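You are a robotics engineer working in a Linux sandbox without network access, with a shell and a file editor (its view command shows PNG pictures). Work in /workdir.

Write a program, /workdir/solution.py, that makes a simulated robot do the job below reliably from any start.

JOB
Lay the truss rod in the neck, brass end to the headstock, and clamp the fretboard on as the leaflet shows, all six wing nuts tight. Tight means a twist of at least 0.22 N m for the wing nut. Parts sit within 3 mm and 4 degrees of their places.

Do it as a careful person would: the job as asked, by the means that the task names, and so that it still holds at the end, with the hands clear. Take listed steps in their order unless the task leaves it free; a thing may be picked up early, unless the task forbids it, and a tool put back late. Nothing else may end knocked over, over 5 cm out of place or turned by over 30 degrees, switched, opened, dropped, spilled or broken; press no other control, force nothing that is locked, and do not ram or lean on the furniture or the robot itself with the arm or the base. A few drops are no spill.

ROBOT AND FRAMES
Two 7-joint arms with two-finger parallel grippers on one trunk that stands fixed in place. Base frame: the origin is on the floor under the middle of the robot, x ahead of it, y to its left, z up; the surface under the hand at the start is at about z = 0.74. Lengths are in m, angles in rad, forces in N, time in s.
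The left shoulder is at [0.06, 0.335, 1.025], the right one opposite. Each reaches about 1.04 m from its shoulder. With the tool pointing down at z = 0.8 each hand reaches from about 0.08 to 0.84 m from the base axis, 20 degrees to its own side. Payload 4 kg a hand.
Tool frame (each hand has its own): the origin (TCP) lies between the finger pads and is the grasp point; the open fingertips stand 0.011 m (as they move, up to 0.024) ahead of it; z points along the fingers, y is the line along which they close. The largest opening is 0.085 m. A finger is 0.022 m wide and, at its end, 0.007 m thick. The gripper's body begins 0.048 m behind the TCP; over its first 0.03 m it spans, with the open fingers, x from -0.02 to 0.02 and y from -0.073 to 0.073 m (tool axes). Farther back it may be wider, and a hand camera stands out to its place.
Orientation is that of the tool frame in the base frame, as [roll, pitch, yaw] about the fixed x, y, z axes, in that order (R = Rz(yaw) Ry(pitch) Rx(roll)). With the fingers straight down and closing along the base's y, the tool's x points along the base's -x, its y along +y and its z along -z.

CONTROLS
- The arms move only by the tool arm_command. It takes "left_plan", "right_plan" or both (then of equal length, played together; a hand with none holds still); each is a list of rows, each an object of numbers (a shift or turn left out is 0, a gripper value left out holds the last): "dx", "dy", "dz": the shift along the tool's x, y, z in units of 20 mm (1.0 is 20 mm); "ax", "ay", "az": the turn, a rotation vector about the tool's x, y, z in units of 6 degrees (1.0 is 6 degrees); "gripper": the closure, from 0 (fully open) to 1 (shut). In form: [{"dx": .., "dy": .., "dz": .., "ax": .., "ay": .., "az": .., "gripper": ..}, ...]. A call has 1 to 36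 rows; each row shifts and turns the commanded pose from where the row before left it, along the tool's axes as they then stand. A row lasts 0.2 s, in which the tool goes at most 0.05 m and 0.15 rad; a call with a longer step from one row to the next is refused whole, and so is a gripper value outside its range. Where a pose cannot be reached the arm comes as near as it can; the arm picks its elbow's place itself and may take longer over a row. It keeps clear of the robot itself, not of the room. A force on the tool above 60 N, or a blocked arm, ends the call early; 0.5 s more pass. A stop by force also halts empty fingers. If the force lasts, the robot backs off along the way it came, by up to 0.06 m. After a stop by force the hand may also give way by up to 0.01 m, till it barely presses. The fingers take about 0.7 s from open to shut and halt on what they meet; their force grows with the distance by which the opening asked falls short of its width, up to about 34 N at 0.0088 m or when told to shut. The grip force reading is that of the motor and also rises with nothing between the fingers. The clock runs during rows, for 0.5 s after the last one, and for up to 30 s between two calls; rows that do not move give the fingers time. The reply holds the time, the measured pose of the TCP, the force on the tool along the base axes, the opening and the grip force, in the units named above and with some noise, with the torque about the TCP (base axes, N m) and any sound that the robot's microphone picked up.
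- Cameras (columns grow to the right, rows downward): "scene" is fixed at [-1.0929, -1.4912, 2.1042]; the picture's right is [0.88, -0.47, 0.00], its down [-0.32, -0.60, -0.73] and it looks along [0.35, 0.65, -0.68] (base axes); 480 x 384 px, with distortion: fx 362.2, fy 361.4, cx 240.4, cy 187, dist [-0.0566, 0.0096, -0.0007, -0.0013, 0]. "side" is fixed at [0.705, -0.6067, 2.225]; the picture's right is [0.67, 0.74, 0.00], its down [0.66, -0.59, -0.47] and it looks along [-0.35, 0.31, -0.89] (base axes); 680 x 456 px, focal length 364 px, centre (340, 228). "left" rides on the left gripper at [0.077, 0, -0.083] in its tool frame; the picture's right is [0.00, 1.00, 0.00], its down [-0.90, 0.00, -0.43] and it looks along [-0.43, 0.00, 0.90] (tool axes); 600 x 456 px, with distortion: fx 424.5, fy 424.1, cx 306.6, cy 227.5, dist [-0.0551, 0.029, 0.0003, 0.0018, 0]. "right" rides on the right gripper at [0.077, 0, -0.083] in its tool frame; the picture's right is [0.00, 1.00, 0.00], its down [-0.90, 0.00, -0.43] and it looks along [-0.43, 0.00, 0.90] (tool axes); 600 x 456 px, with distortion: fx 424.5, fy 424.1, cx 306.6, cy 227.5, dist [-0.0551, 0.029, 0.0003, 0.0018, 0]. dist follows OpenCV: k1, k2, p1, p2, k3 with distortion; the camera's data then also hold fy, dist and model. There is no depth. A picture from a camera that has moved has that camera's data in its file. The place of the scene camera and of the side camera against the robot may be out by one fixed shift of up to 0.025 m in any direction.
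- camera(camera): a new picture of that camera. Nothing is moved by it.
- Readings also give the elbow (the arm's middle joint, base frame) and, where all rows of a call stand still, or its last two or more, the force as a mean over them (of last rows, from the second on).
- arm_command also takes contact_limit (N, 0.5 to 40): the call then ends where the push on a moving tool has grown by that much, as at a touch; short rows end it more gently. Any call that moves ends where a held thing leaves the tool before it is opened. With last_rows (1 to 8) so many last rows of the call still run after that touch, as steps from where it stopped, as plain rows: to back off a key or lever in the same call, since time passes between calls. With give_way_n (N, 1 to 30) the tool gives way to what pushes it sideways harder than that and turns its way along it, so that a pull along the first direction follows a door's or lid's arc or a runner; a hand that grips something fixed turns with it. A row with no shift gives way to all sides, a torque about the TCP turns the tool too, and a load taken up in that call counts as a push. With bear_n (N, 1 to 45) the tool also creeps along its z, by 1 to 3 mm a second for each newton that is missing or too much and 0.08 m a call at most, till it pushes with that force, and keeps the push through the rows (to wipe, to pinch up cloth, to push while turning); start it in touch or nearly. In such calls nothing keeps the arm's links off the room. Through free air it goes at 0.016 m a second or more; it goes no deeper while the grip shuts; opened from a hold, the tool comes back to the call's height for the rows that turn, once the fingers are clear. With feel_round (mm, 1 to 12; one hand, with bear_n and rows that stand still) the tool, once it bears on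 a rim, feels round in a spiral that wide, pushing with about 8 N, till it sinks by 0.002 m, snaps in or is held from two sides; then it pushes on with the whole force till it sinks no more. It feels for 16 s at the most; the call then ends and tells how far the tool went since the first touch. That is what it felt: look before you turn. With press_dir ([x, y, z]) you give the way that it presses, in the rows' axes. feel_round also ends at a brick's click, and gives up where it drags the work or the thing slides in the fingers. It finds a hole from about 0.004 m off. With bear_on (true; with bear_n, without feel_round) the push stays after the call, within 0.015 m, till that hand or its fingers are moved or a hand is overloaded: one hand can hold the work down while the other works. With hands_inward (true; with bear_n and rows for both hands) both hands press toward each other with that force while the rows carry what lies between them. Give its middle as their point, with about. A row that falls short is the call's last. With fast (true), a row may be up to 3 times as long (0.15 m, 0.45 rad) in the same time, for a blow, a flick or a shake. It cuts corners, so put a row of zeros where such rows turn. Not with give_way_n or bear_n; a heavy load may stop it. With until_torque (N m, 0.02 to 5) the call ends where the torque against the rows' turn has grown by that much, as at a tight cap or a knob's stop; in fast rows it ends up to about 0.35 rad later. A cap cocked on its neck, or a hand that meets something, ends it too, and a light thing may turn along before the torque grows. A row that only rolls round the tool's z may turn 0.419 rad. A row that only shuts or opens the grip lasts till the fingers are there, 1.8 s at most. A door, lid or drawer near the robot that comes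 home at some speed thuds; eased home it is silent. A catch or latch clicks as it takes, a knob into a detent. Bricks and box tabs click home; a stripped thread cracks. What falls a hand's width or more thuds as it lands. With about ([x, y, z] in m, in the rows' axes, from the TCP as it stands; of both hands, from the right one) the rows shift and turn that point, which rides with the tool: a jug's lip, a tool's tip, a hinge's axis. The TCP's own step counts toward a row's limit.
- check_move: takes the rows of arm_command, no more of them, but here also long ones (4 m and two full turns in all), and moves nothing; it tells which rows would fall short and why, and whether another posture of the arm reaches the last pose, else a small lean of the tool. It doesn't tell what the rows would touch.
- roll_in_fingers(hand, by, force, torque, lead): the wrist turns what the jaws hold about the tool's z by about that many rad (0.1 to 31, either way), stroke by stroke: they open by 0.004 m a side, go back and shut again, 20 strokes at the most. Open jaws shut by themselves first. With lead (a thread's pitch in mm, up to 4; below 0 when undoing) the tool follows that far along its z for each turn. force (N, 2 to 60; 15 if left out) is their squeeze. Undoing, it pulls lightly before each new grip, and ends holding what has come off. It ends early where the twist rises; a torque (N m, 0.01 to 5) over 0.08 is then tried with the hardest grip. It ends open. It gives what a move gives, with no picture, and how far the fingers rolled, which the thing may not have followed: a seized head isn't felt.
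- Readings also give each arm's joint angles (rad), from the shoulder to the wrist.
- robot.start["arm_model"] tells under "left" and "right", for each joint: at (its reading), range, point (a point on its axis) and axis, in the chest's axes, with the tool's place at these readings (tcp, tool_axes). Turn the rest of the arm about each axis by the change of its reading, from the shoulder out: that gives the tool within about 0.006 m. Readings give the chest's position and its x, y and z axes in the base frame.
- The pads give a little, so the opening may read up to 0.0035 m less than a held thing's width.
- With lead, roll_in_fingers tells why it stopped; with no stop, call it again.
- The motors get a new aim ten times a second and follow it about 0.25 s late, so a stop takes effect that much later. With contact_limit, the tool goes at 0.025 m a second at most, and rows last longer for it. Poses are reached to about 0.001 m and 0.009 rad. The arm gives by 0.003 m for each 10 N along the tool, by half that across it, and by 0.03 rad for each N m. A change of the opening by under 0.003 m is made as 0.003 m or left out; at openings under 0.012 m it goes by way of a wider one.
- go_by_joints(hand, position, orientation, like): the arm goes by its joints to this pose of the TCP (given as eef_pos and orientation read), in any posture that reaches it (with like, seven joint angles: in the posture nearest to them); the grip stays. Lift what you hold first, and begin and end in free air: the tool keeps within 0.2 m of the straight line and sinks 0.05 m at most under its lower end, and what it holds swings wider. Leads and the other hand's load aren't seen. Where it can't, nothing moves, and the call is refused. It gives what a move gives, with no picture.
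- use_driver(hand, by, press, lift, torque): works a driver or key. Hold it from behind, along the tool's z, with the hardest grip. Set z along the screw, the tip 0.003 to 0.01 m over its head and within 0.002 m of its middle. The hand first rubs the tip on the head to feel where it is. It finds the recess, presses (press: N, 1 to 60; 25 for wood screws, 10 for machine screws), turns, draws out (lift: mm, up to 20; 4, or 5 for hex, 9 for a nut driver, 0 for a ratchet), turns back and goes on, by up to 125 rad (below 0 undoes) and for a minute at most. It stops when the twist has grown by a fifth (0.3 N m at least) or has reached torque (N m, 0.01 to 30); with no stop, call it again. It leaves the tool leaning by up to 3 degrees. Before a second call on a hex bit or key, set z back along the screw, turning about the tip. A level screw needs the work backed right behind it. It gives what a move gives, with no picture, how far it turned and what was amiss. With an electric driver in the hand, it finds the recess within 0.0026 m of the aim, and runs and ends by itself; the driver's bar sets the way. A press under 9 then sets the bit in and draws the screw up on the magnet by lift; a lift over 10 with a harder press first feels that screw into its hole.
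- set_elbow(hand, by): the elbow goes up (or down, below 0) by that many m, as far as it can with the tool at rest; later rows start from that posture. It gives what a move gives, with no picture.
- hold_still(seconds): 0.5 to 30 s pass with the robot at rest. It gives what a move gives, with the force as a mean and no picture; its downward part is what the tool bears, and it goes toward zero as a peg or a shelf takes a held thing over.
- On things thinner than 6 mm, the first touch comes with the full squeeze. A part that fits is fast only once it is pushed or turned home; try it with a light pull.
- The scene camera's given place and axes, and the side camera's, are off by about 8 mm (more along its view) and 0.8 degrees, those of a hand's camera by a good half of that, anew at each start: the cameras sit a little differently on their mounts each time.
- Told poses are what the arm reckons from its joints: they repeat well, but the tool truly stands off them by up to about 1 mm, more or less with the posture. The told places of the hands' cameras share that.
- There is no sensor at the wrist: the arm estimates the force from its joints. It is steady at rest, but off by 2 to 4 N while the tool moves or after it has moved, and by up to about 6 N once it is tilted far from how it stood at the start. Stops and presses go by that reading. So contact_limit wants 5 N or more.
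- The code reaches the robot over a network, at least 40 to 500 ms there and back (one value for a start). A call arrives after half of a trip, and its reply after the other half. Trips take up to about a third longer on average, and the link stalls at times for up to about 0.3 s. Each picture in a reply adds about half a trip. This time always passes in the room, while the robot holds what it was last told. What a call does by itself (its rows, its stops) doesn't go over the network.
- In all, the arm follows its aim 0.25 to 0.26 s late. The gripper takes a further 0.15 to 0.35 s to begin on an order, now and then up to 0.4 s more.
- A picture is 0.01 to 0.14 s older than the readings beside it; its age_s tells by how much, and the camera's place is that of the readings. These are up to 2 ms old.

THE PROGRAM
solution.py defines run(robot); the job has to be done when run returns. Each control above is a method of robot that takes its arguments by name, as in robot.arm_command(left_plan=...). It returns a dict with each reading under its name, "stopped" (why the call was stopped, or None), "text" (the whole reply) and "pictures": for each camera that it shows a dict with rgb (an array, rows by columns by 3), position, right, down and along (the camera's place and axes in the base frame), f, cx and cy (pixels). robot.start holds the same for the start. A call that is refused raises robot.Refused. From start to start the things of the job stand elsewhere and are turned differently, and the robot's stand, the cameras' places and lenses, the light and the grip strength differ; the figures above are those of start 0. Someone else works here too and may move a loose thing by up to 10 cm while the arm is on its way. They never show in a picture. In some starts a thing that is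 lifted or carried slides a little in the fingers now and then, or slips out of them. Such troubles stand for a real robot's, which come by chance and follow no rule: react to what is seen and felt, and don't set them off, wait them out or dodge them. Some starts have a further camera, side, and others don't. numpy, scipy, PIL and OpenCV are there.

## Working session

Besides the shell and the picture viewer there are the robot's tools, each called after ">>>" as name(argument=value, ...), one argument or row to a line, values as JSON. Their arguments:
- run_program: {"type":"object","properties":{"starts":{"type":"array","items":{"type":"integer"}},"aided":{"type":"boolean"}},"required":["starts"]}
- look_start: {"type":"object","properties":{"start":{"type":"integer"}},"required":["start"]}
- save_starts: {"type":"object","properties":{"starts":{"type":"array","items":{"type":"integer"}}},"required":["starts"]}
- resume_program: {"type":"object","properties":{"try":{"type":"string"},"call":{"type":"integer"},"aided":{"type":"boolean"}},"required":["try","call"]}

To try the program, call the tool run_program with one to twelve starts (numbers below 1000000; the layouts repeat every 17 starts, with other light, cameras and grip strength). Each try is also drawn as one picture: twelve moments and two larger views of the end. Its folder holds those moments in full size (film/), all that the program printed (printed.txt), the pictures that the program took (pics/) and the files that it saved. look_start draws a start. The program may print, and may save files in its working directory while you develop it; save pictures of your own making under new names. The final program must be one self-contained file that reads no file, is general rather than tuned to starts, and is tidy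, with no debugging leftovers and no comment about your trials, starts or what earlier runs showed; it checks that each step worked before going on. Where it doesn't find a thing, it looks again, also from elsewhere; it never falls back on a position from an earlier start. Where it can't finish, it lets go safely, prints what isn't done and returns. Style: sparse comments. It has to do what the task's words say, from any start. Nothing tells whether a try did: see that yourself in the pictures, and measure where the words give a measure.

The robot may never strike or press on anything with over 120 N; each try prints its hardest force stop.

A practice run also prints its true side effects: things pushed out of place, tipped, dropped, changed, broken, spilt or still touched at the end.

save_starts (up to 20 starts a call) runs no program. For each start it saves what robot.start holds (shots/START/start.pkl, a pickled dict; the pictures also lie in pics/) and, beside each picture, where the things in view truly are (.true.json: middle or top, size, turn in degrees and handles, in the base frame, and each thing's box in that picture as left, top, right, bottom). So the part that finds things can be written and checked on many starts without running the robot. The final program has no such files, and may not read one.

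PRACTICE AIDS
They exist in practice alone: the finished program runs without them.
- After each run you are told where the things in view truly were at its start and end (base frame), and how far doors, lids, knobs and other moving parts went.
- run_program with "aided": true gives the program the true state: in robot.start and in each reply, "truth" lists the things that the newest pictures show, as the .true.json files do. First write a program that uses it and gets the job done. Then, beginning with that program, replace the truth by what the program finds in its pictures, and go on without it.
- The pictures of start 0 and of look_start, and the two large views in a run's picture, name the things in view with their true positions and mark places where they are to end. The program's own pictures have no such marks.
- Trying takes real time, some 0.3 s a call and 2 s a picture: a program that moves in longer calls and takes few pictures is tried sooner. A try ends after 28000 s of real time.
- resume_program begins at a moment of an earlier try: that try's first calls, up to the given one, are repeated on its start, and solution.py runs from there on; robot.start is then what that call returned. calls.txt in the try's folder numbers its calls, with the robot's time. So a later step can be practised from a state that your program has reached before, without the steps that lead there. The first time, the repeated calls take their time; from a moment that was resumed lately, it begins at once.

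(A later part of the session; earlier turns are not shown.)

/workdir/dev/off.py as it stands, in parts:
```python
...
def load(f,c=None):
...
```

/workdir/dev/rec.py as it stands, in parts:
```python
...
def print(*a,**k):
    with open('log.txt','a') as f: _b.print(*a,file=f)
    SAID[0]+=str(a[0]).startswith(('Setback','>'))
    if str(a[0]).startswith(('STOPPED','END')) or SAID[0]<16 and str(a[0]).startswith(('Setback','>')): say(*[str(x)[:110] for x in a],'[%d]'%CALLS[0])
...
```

```bash
cd /workdir && cat src/g_handle.py; cat dev/x11.py
```

```text
# ---------------------------------------------------------------- taking and setting down

Grip = namedtuple("Grip", "cost pinch pose in_hand opening")
Plan = namedtuple("Plan", "cost arm grip hover goal")
HOVER = 45.0


def lined_up(in_hand, pinch):
    """How a thing lies in the hand once the jaws have centred it and turned it into line."""
    axis = in_hand[:3, :3] @ pinch.axis
    axes = swing(axis, Y * np.sign(axis[1])) @ in_hand[:3, :3]
    return frame(carry(in_hand, pinch.point) * (1, 0, 1) - axes @ pinch.point, axes)


def grips(thing, pinches, level):
    """Ways to take a thing. With a skew or a roll the jaws turn it into line as they close."""
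    part = thing.part
    for pinch in pinches:
        point, axis = carry(thing.pose, pinch.point), thing.pose[:3, :3] @ pinch.axis
        lying = point[2] - level < pinch.depths[0] + 3 if part is NUT else abs(thing.pose[2, 2]) < 0.8
        if abs(axis[2]) > pinch.slope or pinch.grazes and not lying:
            continue
        bite, lift = (1.5, 2.5) if pinch.grazes and part is PIN else (2.2, 0)
        holds = list(itertools.product(enumerate(pinch.depths), both_ways(pinch.skews), pinch.shifts))
        for flip, lean, roll in itertools.product((1, -1), part.leans, part.rolls):
            y = flip * unit(axis * (1, 1, 0))
            axes = rot(np.cross(y, Z) * roll) @ rot(y * lean) @ np.c_[np.cross(Z, y), y, -Z]
            for (rank, depth), skew, shift in holds:
                # The more the fingers lean and the less deep they go, the nearer to their lower corner they hold.
                spare = max(depth - bite / np.cos(lean), 0) / max(abs(axes[2, 0]), 1e-6)
                inset = 0 if pinch.grazes and part is NUT else min(11 * (1 - abs(lean) / (65 * DEG)), spare)
                pad = np.array([np.copysign(11 - inset, -axes[2, 0]), 0, fingertip(pinch.width)])
                place = point - axes @ pad - Z * (depth - abs(axes[2, 0]) * inset) + np.cross(Z, y) * shift
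                touches = (point + np.outer((1, -1), axis) * pinch.width / 2 - place) @ axes
                if max(np.abs(touches[:, 0]).max() - 11, touches[:, 2].max() - pad[2]) > 0.2 - bite:
                    continue
                place = place + Z * lift
                turned = frame(point, rot(Z * skew)) @ frame(place - point, axes)
                cost = pinch.cost + np.abs([rank, lean, skew, roll, axis[2], shift]) @ (0.4, 1, 3, 4, 2, 0.125)
                opening = (pinch.width + 22 * abs(np.sin(skew))) / np.cos(skew) + part.spare
                in_hand = lined_up(inv(frame(place, axes)) @ thing.pose, pinch)
                yield Grip(cost, pinch, turned, in_hand, min(opening, OPEN))


def rough_pinches(nut):
    """Wherever level jaws would close on a nut from two opposite sides, however it lies."""
    cloud = carry(nut.pose, NUT_POINTS)
    floor, pinches = cloud[:, 2].min(), []
    cloud = cloud[cloud[:, 2] > floor + 3]
    for yaw in range(0, 180, 12):
        axis = rot(Z * yaw * DEG) @ X
        along = cloud @ axis
        pairs = itertools.product(cloud[along < along.min() + 1], cloud[along > along.max() - 1])
        a, b = min(pairs, key=lambda p: norm(np.cross(p[1] - p[0], axis)) - 2 * min(p[0][2], p[1][2], floor + 8))
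        askew, point = norm(np.cross(b - a, axis)), np.r_[(a + b)[:2] / 2, min(a[2], b[2])]
        depths = {min(depth, point[2] - floor - 1.3) for depth in (7, 4.5, 3)}
        if askew < 14 and max(depths) > 3.2:
            pinches.append(Pinch(carry(inv(nut.pose), point), axis @ nut.pose[:3, :3], np.ptp(along),
                                 sorted(depths, reverse=True), 0.3 + askew / 15, play=np.ptp(along) - 8,
                                 shifts=(0, -7, 7) if askew < 5 else (0,)))
    return pinches


def tilt_of(pose):
    return angle_between(pose[:3, 2], Z)


class Handler(Cell):
    """Takes things, carries them and sets them down."""

    def __init__(self, robot):
        super().__init__(robot)
        self.board_shift, self.missed = np.zeros(3), []

    def misses(self, pose):
        """How often a grip like this one has failed."""
        return sum(np.abs((pose - other) * (20, 20, 20, 1)).max() < 7 for other in self.missed)

    def plan(self, thing, goals, pinches=None, arms=None, lean=63 * DEG, start=None):
        """The easiest grip that takes a thing from where it lies, or from start, to one of the goals."""
        others, thing = self.boxes([thing]), thing if start is None else Thing(thing.part, start)
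        around, with_it = Obstacles(others), Obstacles(others + thing.boxes)
        options = [(grip.cost + arm.strain(grip.pose) + 2 * self.misses(grip.pose), arm, grip)
                   for grip in grips(thing, pinches or thing.part.pinches, self.level)
                   if any(angle_between(goal[:3, :3] @ grip.in_hand[2, :3], -Z) < lean for goal in goals[:2])
                   for arm in arms or self.arms if arm.reaches(grip.pose)]
        plans = []
        for cost, arm, grip in sorted(options, key=lambda option: option[0]):
            if len(plans) > 10 or plans and cost > min(plan.cost for plan in plans):
                break
            wide, shut = hand_clouds(round(grip.opening)), hand_clouds(round(grip.pinch.width))
            if around.gap(shut, grip.pose, 1) < 0.9 or with_it.gap(wide, grip.pose, 1) < 0.9:
                continue
            ways = [way for way in (-grip.pose[:3, 2] * HOVER, Z * HOVER) if arm.reaches(shifted(grip.pose, way), 0.6)
                    and all(with_it.gap(wide, shifted(grip.pose, way * k / 8), 2) > min(0.9 * k, 1.9)
                            for k in range(1, 9))]
            ends = [(arm.strain(tool) + lean_of(tool) + 0.1 * norm(goal[:3, 3] - goals[0][:3, 3]) / 100, tool, goal)
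                    for goal in goals for tool in [goal @ inv(grip.in_hand)]
                    if ways and lean_of(tool) < lean and arm.reaches(tool) and arm.reaches(shifted(tool, Z * HOVER))]
            for more, tool, goal in sorted(ends, key=lambda end: end[0])[:12]:
                if around.gap(hand_clouds(round(grip.pinch.width + 7)), tool, 1) > 0.9:
                    tight = sum(6 - around.gap(wide, shifted(pose, Z * 5), 6) for pose in (grip.pose, tool))
                    plans.append(Plan(cost + more + 0.15 * tight, arm, grip, shifted(grip.pose, ways[0]), goal))
                    break
        return min(plans, key=lambda plan: plan.cost, default=None)

    def cover(self, *things):
        """What may hide some of these things."""
        return [box.grown(-1.5) for box in self.boxes(things)[1:]]

    def floors(self, thing):
        """The heights on which a small thing may rest."""
        margin = PIN_RANGE if thing.part is PIN else 15
        tops = [box.corners()[:, 2].max() for box in self.boxes([thing]) if above(box.grown(margin), thing.middle)]
        return np.unique(np.round([top for top in tops if top < self.level + 95], 1))

    def fit_small(self, views, thing, near):
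        if thing.part is NUT:
            return fit_nut(views, Thing(NUT, near).middle, self.floors(thing), self.leaflet)
        return fit_pin(views, near, self.floors(thing), self.other_brass(), self.cover(*self.loose(PIN)))

    def locate(self, thing):
        """Look at a thing from near by. Returns whether it is there."""
        part, point, cover = thing.part, thing.middle, self.cover(thing)
        arm, distance, skip = self.nearest(point), 400 if part.long else 180, [thing, *self.loose(BOARD)]
        slants = (0, 0.6) if thing.vague or part is NUT else (0.55, 0.55) if part is PIN else (0.1,)
        views = self.inspect(arm, point, distance, slants, skip)
        if not views:
            return False
        if part in (NUT, PIN):
            pose, share = self.fit_small(views, thing, thing.pose)
            if 0 < share < 0.65:
                views = self.inspect(arm, Thing(part, pose).middle, distance, (0.5,), skip, seen=views)
                pose, share = self.fit_small(views, thing, pose)
        else:
            pose, share = fit_flat(views, part, thing.pose, 6, 6, 2 * DEG, cover)
            if share < max(part.proof + 0.1, 0.65):
                views = self.inspect(arm, point, distance, (0.7,), skip, seen=views)
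                askew = best(fit_askew(views, part, way, cover) for way in either_way(thing.pose))
                pose, share = best([askew, (pose, share)], 0.2)
        middle, doubt = Thing(part, pose).middle, PIN_RANGE if part is PIN else 22
        twins = [other for other in self.loose(part)
                 if other is not thing and norm(other.middle - middle) < (doubt if other.vague else 6)]
        if share < part.proof - 0.05 or part is not PIN and not all(other.vague for other in twins):
            return False
        thing.pose, thing.vague = pose, False
        self.things = [other for other in self.things if other not in twins]
        return True

    def find(self, thing):
        if not self.locate(thing):
            raise Trouble(f"the {thing.part.name} is not where it was")

    def take(self, thing, plan):
        arm, grip, part = plan.arm, plan.grip, thing.part
        self.clear_for(arm)
        self.missed.append(grip.pose)
        self.travel(arm, plan.hover, opening=grip.opening)
        views, cover, middle = [arm.look()], self.cover(thing), frame(thing.middle)
        starts = thing.pose, search(views, part.edges, thing.pose, (4, 4, 0, 0, 0, 0), cover, middle)
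        fits = [refine(views, part.edges, start, (1, 1, 0.3, 0, 0, 0.02), cover, (6, 3, 2), middle) for start in starts]
        pose, share = best(fits, 0.15)
        if share < 0.35:
            raise Trouble(f"the {part.name} has moved")
        target, thing.pose = pose @ inv(thing.pose) @ grip.pose, pose
        near = shifted(target, (plan.hover - grip.pose)[:3, 3] * 0.2)
        if arm.play(arm.route([near], step=15) + arm.line(near, target, step=4), contact_limit=14):
            arm.move(plan.hover)
            raise Trouble(f"the fingers met something on their way to the {part.name}")
        if grip.pinch.grazes:
            arm.feel(-Z * 6, step=0.5)
        arm.jaws(0)
        if not grip.pinch.width - grip.pinch.play < arm.opening < grip.pinch.width + 4:
            width = arm.opening
            arm.jaws(grip.opening)
            arm.move(plan.hover)
            raise Trouble(f"the jaws closed to {width:.0f} mm on the {part.name}")
        self.missed.pop()
        thing.taken = True
        arm.load, arm.in_hand = thing, lined_up(inv(arm.tool) @ target @ grip.in_hand, grip.pinch)
        arm.origin = arm.tool @ arm.in_hand
        arm.move(shifted(arm.aim, Z * HOVER), step=15)

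    def fit_load(self, arm, views):
        """A load may have slid or tipped between the pads, or not have come quite into line with them."""
        thing, part = arm.load, arm.load.part
        hidden = arm.boxes[:2] + [box.placed(self.jig) for box in STUD_BOXES]
        pads, turn = arm.tool @ frame(Z * (fingertip(arm.opening) - 4)), min(14 / norm(part.cloud).max(), 0.4)
        starts = thing.pose, search(views, part.edges, thing.pose, (9, 0, 9, 0, turn, 0), hidden, pads)
        spread = 2, 0.3, 2, 0.003, turn / 2, 0.004
        in_line = best((refine(views, part.edges, start, spread, hidden, about=pads) for start in starts), 0.05)
        if part is not BAR:
            return in_line
        level = frame(pads[:3, 3], thing.pose[:3, :3])
        start = search(views, part.edges, thing.pose, (4, 2, 0, 0, 0, 0.1), hidden, level)
        return best([in_line, refine(views, part.edges, start, (2, 1, 2, 0.03, 0.1, 0.05), hidden, about=level)], 0.12)

    def measure(self, arm, closely=False):
        """Returns how far a load has slid in the hand. The other hand looks as well if it has, or if it is long."""
        thing, part, other = arm.load, arm.load.part, self.arms[arm is self.left]
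        views = [arm.look()]
        if part.long:
            end = carry(thing.pose, X * 190 * np.sign(-arm.side * thing.pose[1, 0]))
            views += self.inspect(other, end, 170, (0.75, 0), [thing])
        else:
            pose, share = self.fit_load(arm, views)
            if share > 0.45 and part.apart(pose, thing.pose) < 2.2 and not closely:
                return 0
            views += self.inspect(other, thing.middle, 200, (0.9,), [thing], arm.tool[:3, 0])
        pose, share = self.fit_load(arm, views)
        if share < 0.35:
            raise Trouble(f"the {part.name} is not seen in the hand")
        slid = part.apart(pose, thing.pose)
        thing.pose, arm.in_hand = pose, inv(arm.tool) @ pose
        return slid

    def lower(self, arm, goal, entry):
        """Lower a load over pins or into a hole that it meets at the height entry. Returns whether it went down."""
        part, tool = arm.load.part, goal @ inv(arm.in_hand)
        floor = carry(goal, part.cloud)[:, 2].min() + entry * (part is PIN)
        short = max(0, floor + 1 - carry(tool, hand_clouds(round(arm.opening))[0])[:, 2].min())
        arm.move(shifted(tool, Z * (entry + 3)), step=5)
        if part.long:
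            arm.square_up(shifted(tool, Z * (entry + 3)))
        arm.slide([-Z * 2, -Z * 4, *(rot(Z * 1.25 * k) @ X * 0.9 - Z * (4 + 0.25 * k) for k in range(10)), -Z * 6.5])
        arm.feel(-Z * max(entry - 2.5 - short, 1), 8)
        for width in (2, 4):
            if arm.tool[2, 3] - tool[2, 3] > short + 0.25 * entry:
                arm.feel_round(width)
        if arm.tool[2, 3] - tool[2, 3] > short + 0.25 * entry:
            return False
        # A long part that rests on one pin tips in the fingers with hardly any force.
        return not part.long or part.apart(self.fit_load(arm, [arm.look()])[0], goal) < entry - 2

    def let_go(self, arm):
        arm.jaws(min(arm.opening + 9, OPEN))
        arm.load = None
        arm.move(shifted(arm.aim, Z * HOVER), step=20)

    def set_down(self, arm, goal):
        tool = goal @ inv(arm.in_hand)
        self.clear_for(arm)
        self.travel(arm, shifted(tool, Z * 30))
        if arm.load.part is PIN and abs(goal[2, 2]) > 0.9:
            self.lower(arm, goal, 11)
        else:
            arm.move(shifted(tool, Z * 12), step=12)
            arm.feel(-Z * 16)
        self.let_go(arm)

    def resting(self, thing, lie=np.eye(4), count=3):
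        """Poses of a thing, lying that way, at the clearest places on the bench between the robot and the jig."""
        around = Obstacles(self.boxes([thing])[1:])
        spots = np.array([(self.jig[0, 3] - x, y, self.level)
                          for x in range(120, 221, 20) for y in range(-300, 301, 25)])
        gaps = around.distances(spots + Z * 5).min(0)
        cost = np.abs(spots[:, 1]) / 150 + np.abs(spots[:, 0] - 390) / 150 + 3 * np.maximum(1 - gaps / 90, 0)
        chosen = []
        for spot in spots[np.argsort(cost)]:
            if all(norm(spot - other) > 70 for other in chosen):
                chosen.append(spot)
        lie = shifted(lie, Z * (1.5 - carry(lie, thing.part.cloud)[:, 2].min()))
        poses = [flat(*spot, yaw * DEG) @ lie for spot in chosen[:count] for yaw in range(0, 360, 30)]
        return [pose for pose in poses if around.gap([thing.part.cloud], pose) > 6]

    def plan_aside(self, thing):
        """Plan to set a thing down in front of the jig. A nut is stood up, or laid so that this can be done next."""
        if thing.part is PIN:
            return self.plan(thing, self.resting(thing, PIN_LYING))
        upright = self.resting(thing)
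        plan = self.plan(thing, upright)
        if plan or thing.part is not NUT:
            return plan
        lying = self.resting(thing, frame(Y * 10, rot(X * np.pi / 2)), 2)
        rolled = flat(0, 0, 0, 20 * DEG)
        later = [(plan.cost, k) for k, pose in enumerate(lying)
                 for plan in [self.plan(thing, upright, BY_TIPS[1:], start=shifted(pose, -Z * 1.5) @ rolled)] if plan]
        turned = frame(Z * 10, rot(Z * np.pi)) @ frame(-Z * 10)
        # One that stands on its wings is set down aslant, so that it comes to lie.
        as_it_is = frame(axes=thing.pose[:3, :3] @ rot(X * 30 * DEG * (tilt_of(thing.pose) > 160 * DEG)))
        choices = [[lying[k], lying[k] @ turned] for _, k in sorted(later)[:4]] + [self.resting(thing, as_it_is)]
        pinches = NUT.pinches + rough_pinches(thing)
        return next(filter(None, (self.plan(thing, goals, pinches) for goals in choices)), None)

    def riders(self, thing):
        """A thing and what stands on it."""
        return [other for other in self.things
                if other is thing or thing.part is BOARD and above(thing.boxes[0], other.middle)]

    def push_ways(self, thing, lengths, sake=None):
        """Shifts that would bring a thing to a clearer and nearer place, or give another one room, the best first."""
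        others, cloud = self.boxes(self.riders(thing)), [carry(thing.pose, thing.part.cloud) + Z * 2]
        around, walls = Obstacles(others), Obstacles(thing.boxes if sake else others[1:])
        room = min(around.gap(cloud, frame()), 0)

        def worth(way):
            place = sake.middle - way if sake else thing.middle + way
            return min(walls.distances(place[None]).min(), 70) - max(place[0] - 740, 0) / 2

        ways = [rot(Z * yaw * DEG) @ X * far for yaw in range(0, 360, 15) for far in lengths]
        ways = [way for way in ways if all(around.gap(cloud, frame(way * k / 4)) > room - k for k in range(1, 5))]
        return sorted((way for way in ways if worth(way) > worth(0 * X) + (12 if sake else 3)), key=worth, reverse=True)

    def plan_push(self, thing):
        """The poses between which shut fingers push a small thing clear, or None."""
        others, middle, hand = self.boxes([thing]), thing.middle, hand_clouds(0)
        around, with_it, fingers = Obstacles(others), Obstacles(others + thing.boxes), Obstacles(finger_boxes(0)[:4])
        arm, cloud, stances = self.nearest(middle), carry(thing.pose, thing.part.cloud), []
        for lean, aside in [(0, 0), *itertools.product((20, 35, 50), (0, -30, 30, -50, 50))]:
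            for twist in range(-120, 121, 30):
                axes = hand_axes(arm.bearing(middle) + twist * DEG, lean * DEG, arm.bearing(middle) + aside * DEG)
                tips = hand[0] @ axes.T
                if arm.reaches(frame(middle - axes[:, 2] * fingertip(0), axes), 0.5):
                    stances.append((axes, tips[tips[:, 2] < tips[:, 2].min() + 10]))
        ways = self.push_ways(thing, (20, 45)) + self.push_ways(thing, (80,))
        for beside, way, (axes, tips), rise in itertools.product((0, -7, 7, -13, 13), ways, stances, (2, 7, 11)):
            along = unit(way)
            behind = np.max((middle - cloud) @ along) + np.max((tips - tips.mean(0)) @ along)
            place = np.r_[(middle - tips.mean(0))[:2], cloud[:, 2].min() + rise - tips[:, 2].min()]
            start = frame(place + np.cross(Z, along) * beside - along * (behind + 4), axes)
            end = shifted(start, way + along * 9)
            swept = (carry(inv(start), cloud - along * far) for far in (10, 16, 22))
            if (min(fingers.distances(points).min() for points in swept) < -2.4
                    and all(with_it.gap(hand, shifted(start, Z * HOVER * k / 6), 2) > 1.2 for k in range(7))
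                    and all(arm.reaches(shifted(pose, Z * z)) for pose in (start, end) for z in (0, HOVER))
                    and all(around.gap(hand, pose, 2) > 1.2 for pose in arm.line(start, end, 8))
                    and around.gap(hand, shifted(end, Z * 20), 2) > 1.2):
                return start, end
        return None

    def push_clear(self, thing):
        """Returns whether there was a way to push a small thing out of a tight spot."""
        arm, poses = self.nearest(thing.middle), self.plan_push(thing)
        if poses:
            start, end = poses
            self.clear_for(arm)
            self.travel(arm, shifted(start, Z * HOVER), opening=0)
            if not arm.play(arm.route([start], step=5), contact_limit=8):
                arm.play(arm.route([end], step=4), contact_limit=8)
            arm.move(shifted(arm.aim, unit((start - end)[:3, 3]) * 3), shifted(arm.aim, Z * HOVER), step=15)
            thing.pose, thing.vague = shifted(thing.pose, (end - start)[:3, 3] * 0.7), True
        return bool(poses)

    def drag(self, thing, sake=None):
        """Returns whether there was a way to drag a flat thing a little aside, with shut fingers bearing on it."""
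        arm, hand, around = self.nearest(thing.middle), hand_clouds(0), Obstacles(self.boxes([thing]))
        with_it, stays = Obstacles(self.boxes()), thing.part is BOARD
        ways = [way for way in self.push_ways(thing, (20,), sake) if norm(self.board_shift + way) * stays < 42]
        for way, x, yaw in itertools.product(ways, (0, -28, 28), range(0, 360, 30)):
            start = frame(carry(thing.pose, X * x) + Z * fingertip(0), hand_axes(yaw * DEG))
            poses = [shifted(start, way * k / 4 + Z * z) for k in range(5) for z in (0, HOVER)]
            if (with_it.gap(hand, shifted(start, Z * 5)) > 3
                    and all(arm.reaches(pose) and around.gap(hand, pose) > 2 for pose in poses)):
                self.clear_for(arm)
                self.travel(arm, shifted(start, Z * HOVER), opening=0)
                arm.move(shifted(start, Z * 8), step=12)
                arm.feel(-Z * 14)
                arm.slide([way * k / 8 for k in range(1, 9)], bear_n=8)
                arm.move(shifted(arm.aim, Z * HOVER), step=15)
                self.board_shift = self.board_shift + way * stays
                for other in self.riders(thing):
                    other.pose = shifted(other.pose, way * 0.9)
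                self.locate(thing)
                return True
        return False

    def neighbours(self, thing, within):
        """The loose things near a thing, the nearest first."""
        cloud = carry(thing.pose, thing.part.cloud)
        gaps = {other: Obstacles(other.boxes).distances(cloud).min() for other in self.things
                if other.part is not PIN and not other.fitted and thing not in self.riders(other)}
        return sorted((other for other in gaps if gaps[other] < within), key=gaps.get)

    def make_room(self, thing):
        """Returns whether a thing that is hemmed in, or a neighbour of it, could be moved."""
        small = [other for other in self.neighbours(thing, 25) if other.part in (NUT, BAR)]
        if any(self.set_aside(other, other is not thing) for other in [thing, *small]):
            return True
        if thing.part not in (NUT, PIN):
            return self.drag(thing)
        large = [other for other in self.neighbours(thing, 18) if other.part in (BOARD, CAUL)]
        return any(self.drag(other, thing) for other in large) or self.push_clear(thing)

    def prepare(self, thing, make_plan):
        """Make a plan to take a thing. If there is none, it is set down in a better place, or its neighbours are."""
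        for _ in range(7):
            self.find(thing)
            for other in self.neighbours(thing, 25):
                if other.vague and other in self.things and not self.locate(other):
                    self.things.remove(other)
            on_top = [other for other in self.neighbours(thing, 2)
                      if other.middle[2] > thing.middle[2] + 8 and thing.part is not PIN]
            plan = None if on_top else make_plan()
            if plan:
                return plan
            uncovered = any(self.set_aside(other, True) for other in on_top if other.part is not BOARD)
            if not (uncovered or self.make_room(thing)):
                break
        raise Trouble(f"the {thing.part.name} can't be taken where it lies")

    def set_aside(self, thing, look):
        if look:
            self.find(thing)
        plan = self.plan_aside(thing)
        if plan:
            self.take(thing, plan)
            self.set_down(plan.arm, plan.goal)
        return bool(plan)

    def put_back(self, arm):
        """Set a load down where it was taken. Should that fail, the next try is made in front of the jig."""
        place = arm.origin
        others = self.resting(arm.load, frame(axes=place[:3, :3]))
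        arm.origin = min(others, key=lambda pose: arm.strain(pose @ inv(arm.in_hand)), default=place)
        self.set_down(arm, place)

    def unload(self, arm):
        """Put back what a hand holds, unless that is stuck, and take the hand up and away from it."""
        low = arm.tool[2, 3] < self.level + 180
        if arm.load:
            arm.jaws(0)
        if arm.load and arm.opening > 2 and (not low or arm.feel(Z * 20, 15, 2) > 10):
            self.put_back(arm)
        elif low:
            self.let_go(arm)
        arm.load = None
def run(robot):
    job=restore(Job,robot); arm=job.left; arm.told_aim=arm.told; arm.load=None; job.right.told_aim=job.right.told
    def st(n): say(n,arm.tool[:3,3].round(),'lean %.0f head %.0f'%(lean_of(arm.tool)/DEG,arm.level_heading(arm.tool)/DEG),arm.reading('joint angles'),arm.reading('elbow'))
    st('start')
    place=(633,335,1090)
    goal=frame(place, hand_axes(arm.level_heading(arm.aim), 48 * DEG, 0))
    for k,w in enumerate(itertools.islice(job.ways(arm,goal),0,40,4)):
        ok=arm.can_follow(arm.route(w)); say(k,len(w),ok,job.readings['text'][:110].replace('\n',' '))
    for k in range(2):
        arm.play(arm.route([shifted(arm.aim,Z*150)])); st('rise')
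        w=job.way(arm,goal); say(bool(w),w and arm.can_follow(arm.route(w)))
    job.unwind(arm); st('unwound')
```

```bash
cd /workdir && cat src/h_job.py; cat dev/go.py; cat dev/rec.py
```

```text
# ---------------------------------------------------------------- the job

# A nut counts as tight at this twist (N m; the reading is rough), or where its wings pry the jaws this far open.
TIGHT, PRIED = 0.7, 17.6


class Job(Handler):
    def __init__(self, robot):
        super().__init__(robot)
        self.tried, self.offered = [], None

    def on_neck(self, x, y, z, pitch=0.0, yaw=0.0):
        return self.jig @ frame((x, y, z), rot(Z * yaw) @ rot(Y * pitch))

    def choose(self, part, place):
        """The loose part that lies nearest to a place, of those that have been tried least often."""
        def rank(thing):
            tries = sum(kind is part and norm(thing.middle - spot) < 20 for kind, spot in self.tried)
            return tries, part is PIN and thing.vague and not thing.taken, norm(thing.middle - place)

        thing = min(self.loose(part), key=rank, default=None)
        if thing is None:
            raise Trouble(f"no loose {part.name} is to be seen")
        self.tried.append((part, thing.middle))
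        return thing

    def fetch(self, part, goals, height, drop=1.5):
        """Take a part and hold it at that height over the goal that suits best. The fingers stop short by drop."""
        goals = [shifted(self.jig @ goal, Z * drop) for goal in goals]
        thing = self.choose(part, goals[0][:3, 3])
        plan = self.prepare(thing, lambda: self.plan(thing, goals))
        self.take(thing, plan)
        goal = shifted(plan.goal, -Z * drop)
        self.offered = thing, goal
        self.travel(plan.arm, shifted(goal, Z * height) @ inv(plan.arm.in_hand))
        return plan.arm, goal

    def put(self, part, goals, entry, drop=1.5):
        """Put a part onto its pins or into its hole, which it meets at the height entry over its goal."""
        arm, goal = self.fetch(part, goals, entry + 10, drop)
        for again in range(3):
            self.measure(arm, again)
            if self.lower(arm, goal, entry):
                return self.leave(arm, goal)
            arm.move(shifted(goal, Z * (entry + 10)) @ inv(arm.in_hand), step=5)
        raise Trouble(f"the {part.name} does not go down")

    def leave(self, arm, goal):
        thing = arm.load
        self.let_go(arm)
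        if not self.seated(thing, goal, 0.6):
            raise Trouble(f"the {thing.part.name} does not lie in its place")

    def seated(self, thing, goal, slant):
        """Look from the side whether a thing lies in its place."""
        part, point, expected = thing.part, goal[:3, 3], goal
        lay, thing.pose = thing.pose, goal
        distance, across = (380, self.jig[:3, 0]) if part.long else (200, 0 * X)
        views = self.inspect(self.nearest(point), point, distance, (slant,), [thing], across)
        studs = [box.placed(self.jig) for box in STUD_BOXES]
        if part.long:
            # From this far the whole picture may be off by a few mm.
            marks, place = (NECK, self.jig) if part is ROD else (part.edges, goal)
            found = search(views, marks, place, (6, 2, 0, 0, 0, 0), studs, self.jig)
            expected = refine(views, marks, found, (2, 1, 0, 0, 0, 0.002), studs, (3, 2))[0] @ inv(place) @ goal
        hidden = studs + [box.placed(shifted(self.jig, -Z * 3.5)) for box in JIG_BOXES]
        pose, share = refine(views, part.edges, expected, (1, 0.5, 3, 0.002, 0.01, 0.003), hidden)
        off = carry(pose, part.cloud) - carry(expected, part.cloud)
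        seen = share > (0.7 if part in (FRETBOARD, CAUL) else 0.4)  # what lies under these has much the same outline
        thing.fitted = seen and norm(off[:, :2]).max() < 3 and -5 < off[:, 2].min() and off[:, 2].max() < 3
        thing.pose = goal if thing.fitted else lay
        if len(self.fitted(PIN)) == 2:
            self.things = [other for other in self.things if other not in self.loose(PIN)]
        return thing.fitted

    def lay_rod(self):
        arm, goal = self.fetch(ROD, [frame(X * np.mean(CHANNEL[:2]))], 24, 9)
        self.measure(arm)

        def tool(x, z, pitch):
            return self.on_neck(CHANNEL[0] + x, 0, z, -pitch * DEG) @ frame((212.5, 0, 9)) @ inv(arm.in_hand)

        arm.move(tool(5, 3, 1.5), step=5)
        arm.square_up(tool(5, 3, 1.5))
        along, across = self.jig[:3, :2].T
        arm.slide([across * y - Z * z for y, z in ((0, 2), (0, 4), (1, 5), (0, 5), (-1, 5), (-1, 6), (0, 6), (0, 7))])
        arm.slide([-along * x for x in (2, 4, 5, 6)])
        arm.play([shifted(tool(-0.5, -4, pitch), across * y)
                  for pitch, y in zip(np.linspace(1.4, 0.2, 12), itertools.cycle((0, 0.8, 0, -0.8)))], contact_limit=10)
        arm.feel(-Z * 2.5)
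        self.leave(arm, goal)

    def start_nut(self, stud):
        """Stand a nut up, put it on a stud and turn it till it has taken the thread."""
        top = carry(self.jig, stud)
        arm, nut = self.nearest(top), self.choose(NUT, top)
        goals = [self.on_neck(*stud, yaw=yaw * DEG) for yaw in range(0, 360, 30)]
        plan = self.prepare(nut, lambda: tilt_of(nut.pose) < 0.1 and self.plan(nut, goals, [BY_HUB], [arm], DEG))
        self.take(nut, plan)
        axes = hand_axes(arm.bearing(top) + 2.55)
        tool = frame(top - axes @ arm.in_hand[:3, 3], axes)
        self.travel(arm, shifted(tool, Z * 15))
        if self.measure(arm) > 2.5:
            raise Trouble("a wing nut has slid in the fingers")
        self.clear_for(arm)
        arm.move(frame(top + Z * 3 - axes @ arm.in_hand[:3, 3], axes), step=5)
        arm.feel(-Z * 9, 8)
        if nut.pose[2, 3] - top[2] > -2:
            arm.feel_round(2)
        first = heading(arm.tool)
        arm.play(arm.turning(5.1, 0.3, nut.pose[:3, 3]), bear_n=6)
        height, turned = nut.pose[2, 3], (first - heading(arm.tool)) % (2 * np.pi)
        arm.slide([Z * z for z in (1, 2, 3, 4, 4)])
        if nut.pose[2, 3] > height + 2:
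            raise Trouble("a wing nut does not take the thread")
        arm.slide([-Z * 2.5] * 2)
        arm.load, nut.fitted = None, True
        nut.pose = flat(*top[:2], top[2] - LEAD_IN - PITCH * turned / (2 * np.pi), heading(nut.pose))
        return nut

    def nut_on(self, stud):
        return next((nut for nut in self.fitted(NUT) if norm(nut.middle - carry(self.jig, stud)) < 25), None)

    def fit_on_stud(self, views, nut):
        seat = self.jig[2, 3] + BAR_TOP
        starts = [flat(*nut.pose[:2, 3], seat + z, yaw * DEG) for z in (1, 4, 7) for yaw in range(0, 180, 12)]
        return best(refine(views, NUT_EDGES, start, (1, 1, 2, 0, 0, 0.1)) for start in starts)

    def review(self, nut):
        """Look whether a nut is still on its stud, and how it stands there."""
        views = self.inspect(self.nearest(nut.middle), nut.middle, 180, (0, 0.6), [nut])
        pose, share = self.fit_on_stud(views, nut)
        if share > 0.5:
            nut.pose = find_wings(views, pose)
        elif views:
            self.things.remove(nut)

    def stroke(self, nut, pace):
        """Take a nut on its stud by the hub and turn it by up to half a turn. Returns whether it is tight."""
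        arm, seat = self.nearest(nut.middle), self.jig[2, 3] + BAR_TOP
        bearing = arm.bearing(nut.middle)
        ahead = 1.0 + wrap(heading(nut.pose) - bearing - 1.0, np.pi)
        tool = frame(carry(nut.pose, Z * (2.5 + fingertip(BY_HUB.width))), hand_axes(bearing + ahead))
        if norm(arm.aim[:3, 3] - tool[:3, 3]) > 6:
            self.clear_for(arm)
            self.travel(arm, shifted(tool, Z * 25), opening=50)
            arm.move(tool, step=8)
        poses = [arm.aim, *arm.turning(-arm.side * (arm.twist(arm.aim) - arm.twist(tool))), tool]
        arm.play([*poses, tool], [50] * len(poses) + [0])
        if not 12 < arm.opening < 30:
            self.release(nut)
            self.review(nut)
            raise Trouble("the jaws do not get hold of a wing nut on its stud")
        idle = max(arm.torque, 0)

        def turned():
            return wrap(heading(tool) - heading(arm.tool) - 2) + 2

        def tight():
            return arm.torque > idle + TIGHT or arm.opening > PRIED

        if not tight() and arm.play(arm.turning(min(np.pi, ahead + 2.4), pace), until_torque=0.5):
            for _ in range(12):
                if tight() or turned() > ahead + 2.5:
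                    break
                arm.play(arm.turning(0.045))
        height = max(nut.pose[2, 3] - PITCH * turned() / (2 * np.pi), seat)
        nut.pose = flat(*nut.pose[:2, 3], height, heading(arm.tool) + 0.47 * tight())
        return tight()

    def release(self, nut):
        arm = self.nearest(nut.middle)
        arm.jaws(50)
        arm.move(shifted(arm.aim, Z * 25))

    def run_down(self, stud):
        """Screw a nut down till it is just clear of its bar, so that the bar stays level."""
        nut = self.nut_on(stud) or self.start_nut(stud)
        for _ in range(14):
            if nut.pose[2, 3] < self.jig[2, 3] + BAR_TOP + PITCH or self.stroke(nut, 0.39):
                break
        self.release(nut)

    def tighten(self, stud):
        if not self.nut_on(stud):
            self.run_down(stud)
        nut = self.nut_on(stud)
        tight = any(self.stroke(nut, 0.09) for _ in range(12))
        self.release(nut)
        if not tight:
            raise Trouble("a wing nut does not get tight")

    def check_clamp(self):
        """Look the clamp over. A nut that is not plainly seen on its stud is tried again by hand."""
        middle = carry(self.jig, Z * BAR_TOP)
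        views = self.inspect(self.nearest(middle), middle, 350, skip=self.things)
        for stud in STUDS:
            nut = self.nut_on(stud)
            if not nut or self.fit_on_stud(views, nut)[1] < 0.65:
                self.tighten(stud)

    def steps(self):
        step = functools.partial

        def places(point, yaws):
            return [flat(*point, yaw * DEG) for yaw in yaws]

        yield "finding the jig and the parts", self.set_up
        yield "laying the truss rod", self.lay_rod
        for hole in PIN_HOLES:
            upright = places(hole + Z * PIN_TOP, range(0, 360, 15))
            goals = [goal @ end for goal in upright for end in (np.eye(4), PIN_FLIP)]
            yield "setting the locating pins", step(self.put, PIN, goals, 30 - PIN_TOP, 3.5)
        yield "laying the fretboard", step(self.put, FRETBOARD, places(Z * 6, [0]), PIN_TOP, 8)
        yield "laying the caul", step(self.put, CAUL, places(Z * 30, [0, 180]), PIN_TOP - 6)
        for x in STUDS[::2, 0]:
            yield "laying the clamp bars", step(self.put, BAR, places((x, 0, BAR_TOP), [90, -90]), STUD_TOP - 30)
        for stud in STUDS:
            yield "screwing on the wing nuts", step(self.run_down, stud)
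        for stud in STUDS[[3, 2, 1, 0, 5, 4, 3, 2, 1, 0]]:
            yield "tightening the wing nuts", step(self.tighten, stud)
        yield "checking the clamp", self.check_clamp

    def recover(self):
        """Empty the hands and look again. Returns whether the part that was let go last lies in its place after all."""
        offered, self.offered = not (self.left.load or self.right.load) and self.offered, None
        for arm in self.arms:
            self.unload(arm)
        if offered and self.seated(*offered, 0.3):
            return True
        if self.bench:
            self.take_stock(self.survey())
        return False

    def attempt(self, step, tries=12):
        """Returns whether the step got done."""
        self.offered = None
        for again in range(tries):
            try:
                if not (again and self.recover()):
                    step()
                return True
            except SETBACKS as trouble:
                print(f"Setback: {trouble}.")
        return False

    def withdraw(self):
        for arm in self.arms:
            with contextlib.suppress(*SETBACKS):
                self.unload(arm)
            with contextlib.suppress(*SETBACKS):
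                if arm.load:
                    arm.feel(Z * (self.level - arm.tool[2, 3]), 8, 4)
                    self.let_go(arm)
                self.park(arm)


def run(robot):
    job = Job(robot)
    steps = list(job.steps())
    while steps and job.attempt(steps[0][1]):
        steps.pop(0)
    job.withdraw()
    print(f"Not done: {', '.join(dict.fromkeys(name for name, _ in steps))}." if steps else "Done.")
LAST=globals().get('LAST',99)
def run(robot):
    import traceback
    try:
        job=restore(Job,robot) if STATE else Job(robot)
        steps=list(job.steps())[getattr(job,'step_no',-1)+1:LAST+1]
        while steps and job.attempt(steps[0][1]): steps.pop(0)
        job.withdraw()
        print('END t=%.0f calls %d'%(job.readings['t'],CALLS[0]), 'NOT DONE %d'%len(steps) if steps else 'done')
    except Exception as e:
        print(traceback.format_exc()); print('STOPPED crash',repr(e))
import pickle,base64,time as _time
np.set_printoptions(precision=2,suppress=True,linewidth=200)
import builtins as _b
say=_b.print; SAID=[0]
def print(*a,**k):
    with open('log.txt','a') as f: _b.print(*a,file=f)
    SAID[0]+=str(a[0]).startswith(('Setback','>'))
    if str(a[0]).startswith(('STOPPED','END')) or SAID[0]<16 and str(a[0]).startswith(('Setback','>')): say(*[str(x)[:110] for x in a],'[%d]'%CALLS[0])
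def dump(name,views,**kw):
    pickle.dump(dict(views=[dict({k:x for k,x in v.__dict__.items() if k not in('arm','rgb')},png=cv2.imencode('.png',v.rgb)[1],arm=v.arm.name) for v in views],
      arms={v.arm.name:dict(base=v.arm.base,mount=v.arm.mount,bench_colour=v.arm.bench_colour) for v in views},**kw),open(name+'.pkl','wb'))
CHECK_COUNTS=1; CALLS=[0]; CELL=[None]; PICS=[]
_call,_look,_init=Cell.call,Arm.look,Cell.__init__
def _count(self,control,**a):
    CALLS[0]+=1; r=_call(self,control,**a)
    if r and not (('until_torque' in a or a.get('contact_limit',99)<10) and ('as much as was asked' in str(r) or 'amount asked' in str(r))): print('   [%d] stopped: %s'%(CALLS[0],str(r)[:130]))
    text=self.readings['text']
    if control=='check_move':
        CALLS[0]+=CHECK_COUNTS-1
        if 'short' in text: print('   [%d] vetoed: %s'%(CALLS[0],text[:5]+text[text.find('('):][:100]))
    elif 'sound' in text or 'thud' in text or 'crack' in text: print('>  SOUND',[l[:100] for l in text.split('\n') if 'sound' in l or 'thud' in l or 'crack' in l])
    return r
def _seen(self):
    CALLS[0]+=1; v=_look(self); v.call=CALLS[0]
    dump('v%04d'%CALLS[0],[v],jig=self.cell.jig,things=[(t.part.name,t.pose,t.fitted) for t in self.cell.things],loads={a.name:(a.load.part.name,a.in_hand,a.tool,a.opening) for a in self.cell.arms if a.load})
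    return v
Cell.call,Arm.look=_count,_seen
PARTS={p.name:p for p in globals().values() if isinstance(p,Part)} if False else None
def _parts(): return {p.name:p for p in list(globals().values()) if isinstance(p,Part)}
def _enc(x):
    if isinstance(x,Box): return ('#box',x.half,x.pose)
    if isinstance(x,Thing): return ('#thing',dict(x.__dict__,part=x.part.name))
    if isinstance(x,list): return [_enc(y) for y in x]
    return x
def _dec(x):
    if isinstance(x,list): return [_dec(y) for y in x]
    if isinstance(x,tuple) and len(x) and isinstance(x[0],str):
        if x[0]=='#box': return Box(-x[1],x[1],x[2])
        if x[0]=='#thing':
            t=Thing(_parts()[x[1]['part']],None); t.__dict__.update(dict(x[1],part=t.part)); return t
    return x
def checkpoint(c,name):
    c.call('hold_still',seconds=0.5)
    d=dict(cell={k:_enc(v) for k,v in c.__dict__.items() if k not in('robot','readings','left','right','arms','report','surveys','offered','tried')},calls=CALLS[0],
      arms={a.name:dict({k:v for k,v in a.__dict__.items() if k not in('cell','load')},load=c.things.index(a.load) if a.load else None) for a in c.arms})
    pickle.dump(d,open('ck_%s.pkl'%name,'wb'))
def restore(cls,robot):
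    d=pickle.loads(base64.b64decode(STATE)); c=cls.__new__(cls); c.robot=robot; c.readings=dict(robot.start); c.report=''
    c.__dict__.update({k:_dec(v) for k,v in d['cell'].items()}); CALLS[0]=d['calls']
    for n,a in d['arms'].items():
        arm=Arm.__new__(Arm); arm.moves=3; arm.adrift=False; arm.asked=None; arm.__dict__.update(a); arm.cell=c; arm.load=None if a['load'] is None else c.things[a['load']]; setattr(c,n,arm)
    if len(c.leaflet)==2:
        base=c.leaflet[1].pose@inv(frame((0,-147.5,50))); c.leaflet=[b.placed(base) for b in LEAFLET_BOXES]; c.fixtures[2:4]=c.leaflet
    c.tried=[]; c.missed=[]; c.board_shift=np.zeros(3); c.offered=None; c.surveys=itertools.cycle(SURVEYS[::-1])
    c.arms=(c.left,c.right); return c
def truth(c,word):
    return [(np.round(np.array(t['centre'])*1000).tolist(),t['yaw'],t['tilt'],t['foot_top_z']) for t in c.readings.get('truth',[]) if word in t['name']]
def desc(p): return '%s yaw %.1f tilt %.1f'%(p[:3,3],heading(p)/DEG,tilt_of(p)/DEG)
_take=Handler.take
def _take2(self,thing,plan):
    g=plan.grip; tg=plan.goal@inv(g.in_hand)
    print('  [%d] take %s %s %s: width %.0f%s open %.0f lean %.0f twist %.1f stretch %.0f cost %.1f -> goal tilt %.0f lean %.0f twist %.1f'%(CALLS[0],thing.part.name,desc(thing.pose),plan.arm.name,g.pinch.width,'' if any(g.pinch is q for q in thing.part.pinches) else ' ROUGH',g.opening,lean_of(g.pose)/DEG,plan.arm.twist(g.pose),plan.arm.stretch(g.pose),plan.cost,tilt_of(plan.goal)/DEG,lean_of(tg)/DEG,plan.arm.twist(tg)),flush=True)
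    _take(self,thing,plan); print('     got width %.1f'%plan.arm.opening)
Handler.take=_take2
Arm.force=property(lambda s:s.reading('ft_force'))
VERBOSE=globals().get('VERBOSE',0)
_play=Arm.play
def _play2(self,poses,opening=None,**o):
    r=_play(self,poses,opening,**o)
    if r=='the arm fell short' or VERBOSE>0:
        print('   [%d] %s rows %d %s -> %s lean %.0f miss %s joints %s F %s'%(CALLS[0],self.name,len(poses),o,self.tool[:3,3],lean_of(self.tool)/DEG,difference(self.tool,poses[-1])*[1,1,1,57,57,57],self.reading('joint angles'),self.force))
    return r
Arm.play=_play2
_attempt=Job.attempt
def _attempt2(self,step,*a,**k):
    name=getattr(step,'func',step).__name__; self.step_no=getattr(self,'step_no',-1)
    if name not in('tighten','set_up','check_clamp') or self.step_no==14: checkpoint(self,'%02d'%self.step_no)
    print('## step',self.step_no,name,'call',CALLS[0],'t=%.0f'%self.readings['t'],flush=True)
    def step2():
        try: step()
        except (ValueError,IndexError,cv2.error):
            import traceback; print(traceback.format_exc()); raise
    r=_attempt(self,step2,*a,**k); self.step_no+=1; return r
Job.attempt=_attempt2
def wrap_method(cls,name,after,before=lambda *a,**k:None):
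    f=getattr(cls,name)
    @functools.wraps(f)
    def g(self,*a,**k):
        b=before(self,*a,**k); r=f(self,*a,**k); after(self,b,r,*a,**k); return r
    setattr(cls,name,g)
LASTFIT=[None]
def _keep(name):
    f=globals()[name]
    def g(*a,**k):
        LASTFIT[0]=f(*a,**k); return LASTFIT[0]
    globals()[name]=g
for _n in('refine','fit_nut','fit_askew','fit_pin'): _keep(_n)
_D=[1,1,1,57,57,57]
wrap_method(Arm,'feel_round',lambda s,b,r,*a,**k:print('   [%d] felt round: moved %s'%(CALLS[0],s.tool[:3,3]-b)),lambda s,*a,**k:s.tool[:3,3])
wrap_method(Cell,'unwind',lambda s,b,r,arm:print('   [%d] unwound %s %s -> %s at %s'%(CALLS[0],arm.name,b,arm.reading('joint angles'),arm.tool[:3,3].round())),lambda s,arm:arm.reading('joint angles'))
wrap_method(Cell,'take_stock',lambda s,b,r,v:print('   [%d] stock'%CALLS[0],' '.join('%s(%.0f,%.0f,%.0f)'%(t.part.name.split()[-1][:4],*t.middle) for t in s.things if not t.fitted)))
wrap_method(Handler,'locate',lambda s,b,r,t:(not r or LASTFIT[0][1]<.7 or norm(t.middle-b)>8) and print('   [%d] locate %s %s share %.2f at %s moved %.1f'%(CALLS[0],t.part.name,r,LASTFIT[0][1],t.middle.round(),norm(t.middle-b))),lambda s,t:t.middle)
wrap_method(Handler,'fit_load',lambda s,b,r,arm,v:print('   [%d] in hand, %d views: share %.2f slid %.1f %s'%(CALLS[0],len(v),r[1],arm.load.part.apart(r[0],arm.load.pose),(difference(inv(arm.tool)@r[0],arm.in_hand)*_D).round(1))))
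wrap_method(Handler,'lower',lambda s,b,r,arm,goal,e:print('   [%d] lowered %s: off %s F %s'%(CALLS[0],r,(arm.load.pose-goal)[:3,3].round(1),arm.force)))
wrap_method(Job,'seated',lambda s,b,r,t,goal,sl:print('   [%d] seated %s %s share %.2f off %.1f %s'%(CALLS[0],t.part.name,r,LASTFIT[0][1],t.part.apart(LASTFIT[0][0],goal),(difference(LASTFIT[0][0],goal)*_D).round(1))))
wrap_method(Job,'stroke',lambda s,b,r,nut,pace:(r or pace<.3) and print('   [%d] stroke: tight %s turned %.2f T %.2f opening %.1f height %.1f'%(CALLS[0],r,(b-nut.pose[2,3])/PITCH*6.28,s.nearest(nut.middle).reading('ft_torque')[2],s.nearest(nut.middle).opening,nut.pose[2,3]-s.jig[2,3]-BAR_TOP)),lambda s,nut,pace:nut.pose[2,3])
wrap_method(Handler,'push_clear',lambda s,b,r,t:print('> push %s %s from %s to %s'%(t.part.name,r,b.round(),t.middle.round())),lambda s,t:t.middle)
wrap_method(Handler,'drag',lambda s,b,r,t,k=None:print('> drag %s %s from %s to %s'%(t.part.name,r,b.round(),t.middle.round())),lambda s,t,k=None:t.middle)
wrap_method(Job,'review',lambda s,b,r,n:print('> review nut: kept %s %s share %.2f'%(n in s.things,desc(n.pose),LASTFIT[0][1])))

wrap_method(Arm,'feel',lambda s,b,r,way,*a,**k:k.get('step')==0.5 and print('     grazed after %.1f F %s'%(r,s.force)))

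wrap_method(Job,'fit_on_stud',lambda s,b,r,v,n:print('   [%d] on stud: share %.2f z %.1f'%(CALLS[0],r[1],r[0][2,3]-s.jig[2,3]-BAR_TOP)))
```

```bash
cd /workdir && ls runs | tail -20; cat runs/070_start112/log.txt | cut -c1-260 | tail -30; python3 - <<'E'
import pickle
s=pickle.load(open('shots/0/start.pkl','rb')) if __import__('os').path.exists('shots/0/start.pkl') else None
if s: print(s['arm_model']['left'])
E
```

```text
067_start95
067_start96
067_start97
067_start98
067_start99
068_start103
068_start104
068_start105
068_start106
068_start107
068_start108
068_start109
068_start110
068_start111
068_start112
068_start113
068_start114
069_start108
069_start82
070_start112
   [301] vetoed: left (row 8: joint 6, 7 at its end (1 is at the shoulder); short by 0.014 m and 0.035 rad; another postur
   [302] vetoed: left (row 2: joint 6, 7 at its end (1 is at the shoulder); short by 0.028 m and 0.0 rad; another posture 
   [303] vetoed: left (row 14: joint 6, 7 at its end (1 is at the shoulder); short by 0.035 m and 0.07 rad; another postur
   [304] vetoed: left (row 11: joint 6, 7 at its end (1 is at the shoulder); short by 0.024 m and 0.0 rad; another posture
   [305] left rows 6 {} -> [392.75 -12.5  819.16] lean 36 miss [  -2.      1.68 -125.1    -0.28   -0.47   -0.05] joints [ 0.56  1.38 -1.32  1.12 -1.89 -2.05  3.06] F [-0.7  1.2  2.9]
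   [306] vetoed: left (row 8: joint 6, 7 at its end (1 is at the shoulder); short by 0.018 m and 0.035 rad; another postur
   [307] left rows 6 {} -> [391.35 -11.71 834.26] lean 35 miss [  -1.4     0.79 -134.9    -0.22   -0.33    0.4 ] joints [ 0.56  1.35 -1.31  1.13 -1.92 -2.05  3.06] F [0.  1.5 0.1]
   [308] vetoed: left (row 8: joint 6, 7 at its end (1 is at the shoulder); short by 0.023 m and 0.052 rad; another postur
   [309] left rows 15 {} -> [510.63 159.36 960.52] lean 29 miss [-122.37 -175.64 -129.48   15.9    23.84    7.3 ] joints [-0.08  1.19 -1.78  1.76 -1.6  -2.05  3.06] F [-1.1  0.9  0.3]
   [309] unwound left [ 0.56  1.35 -1.31  1.13 -1.92 -2.05  3.06] -> [-0.08  1.19 -1.78  1.76 -1.6  -2.05  3.06] at [511. 159. 961.]
{'at': [0.01396, 0.38188, -0.67981, 1.49069, 0.24016, 1.35525, 2.42863], 'range': [[-3.05433, 3.05433], [-2.19911, 2.19911], [-3.05433, 3.05433], [0.03491, 2.53073], [-3.05433, 3.05433], [-2.04204, 2.04204], [-3.05433, 3.05433]], 'point': [[0.06, 0.33, -0.1284], [0.0601, 0.3354, 0.0], [0.1386, 0.3406, 0.1952], [0.2132, 0.3346, 0.3919], [0.3637, 0.197, 0.3487], [0.442, 0.1293, 0.326], [0.4416, 0.129, 0.1585]], 'axis': [[0.0, 0.0, -1.0], [0.014, 0.9999, 0.0], [0.3727, -0.0052, 0.928], [0.5942, 0.7694, -0.2343], [0.7403, -0.6371, -0.2146], [0.652, 0.7583, -0.002], [-0.0019, -0.001, -1.0]], 'slides': [False, False, False, False, False, False, False], 'tcp': [0.4413, 0.1289, 0.0165], 'tool_axes': [[-1.0, -0.0027, 0.0019], [-0.0027, 1.0, -0.001], [-0.0019, -0.001, -1.0]]}
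```

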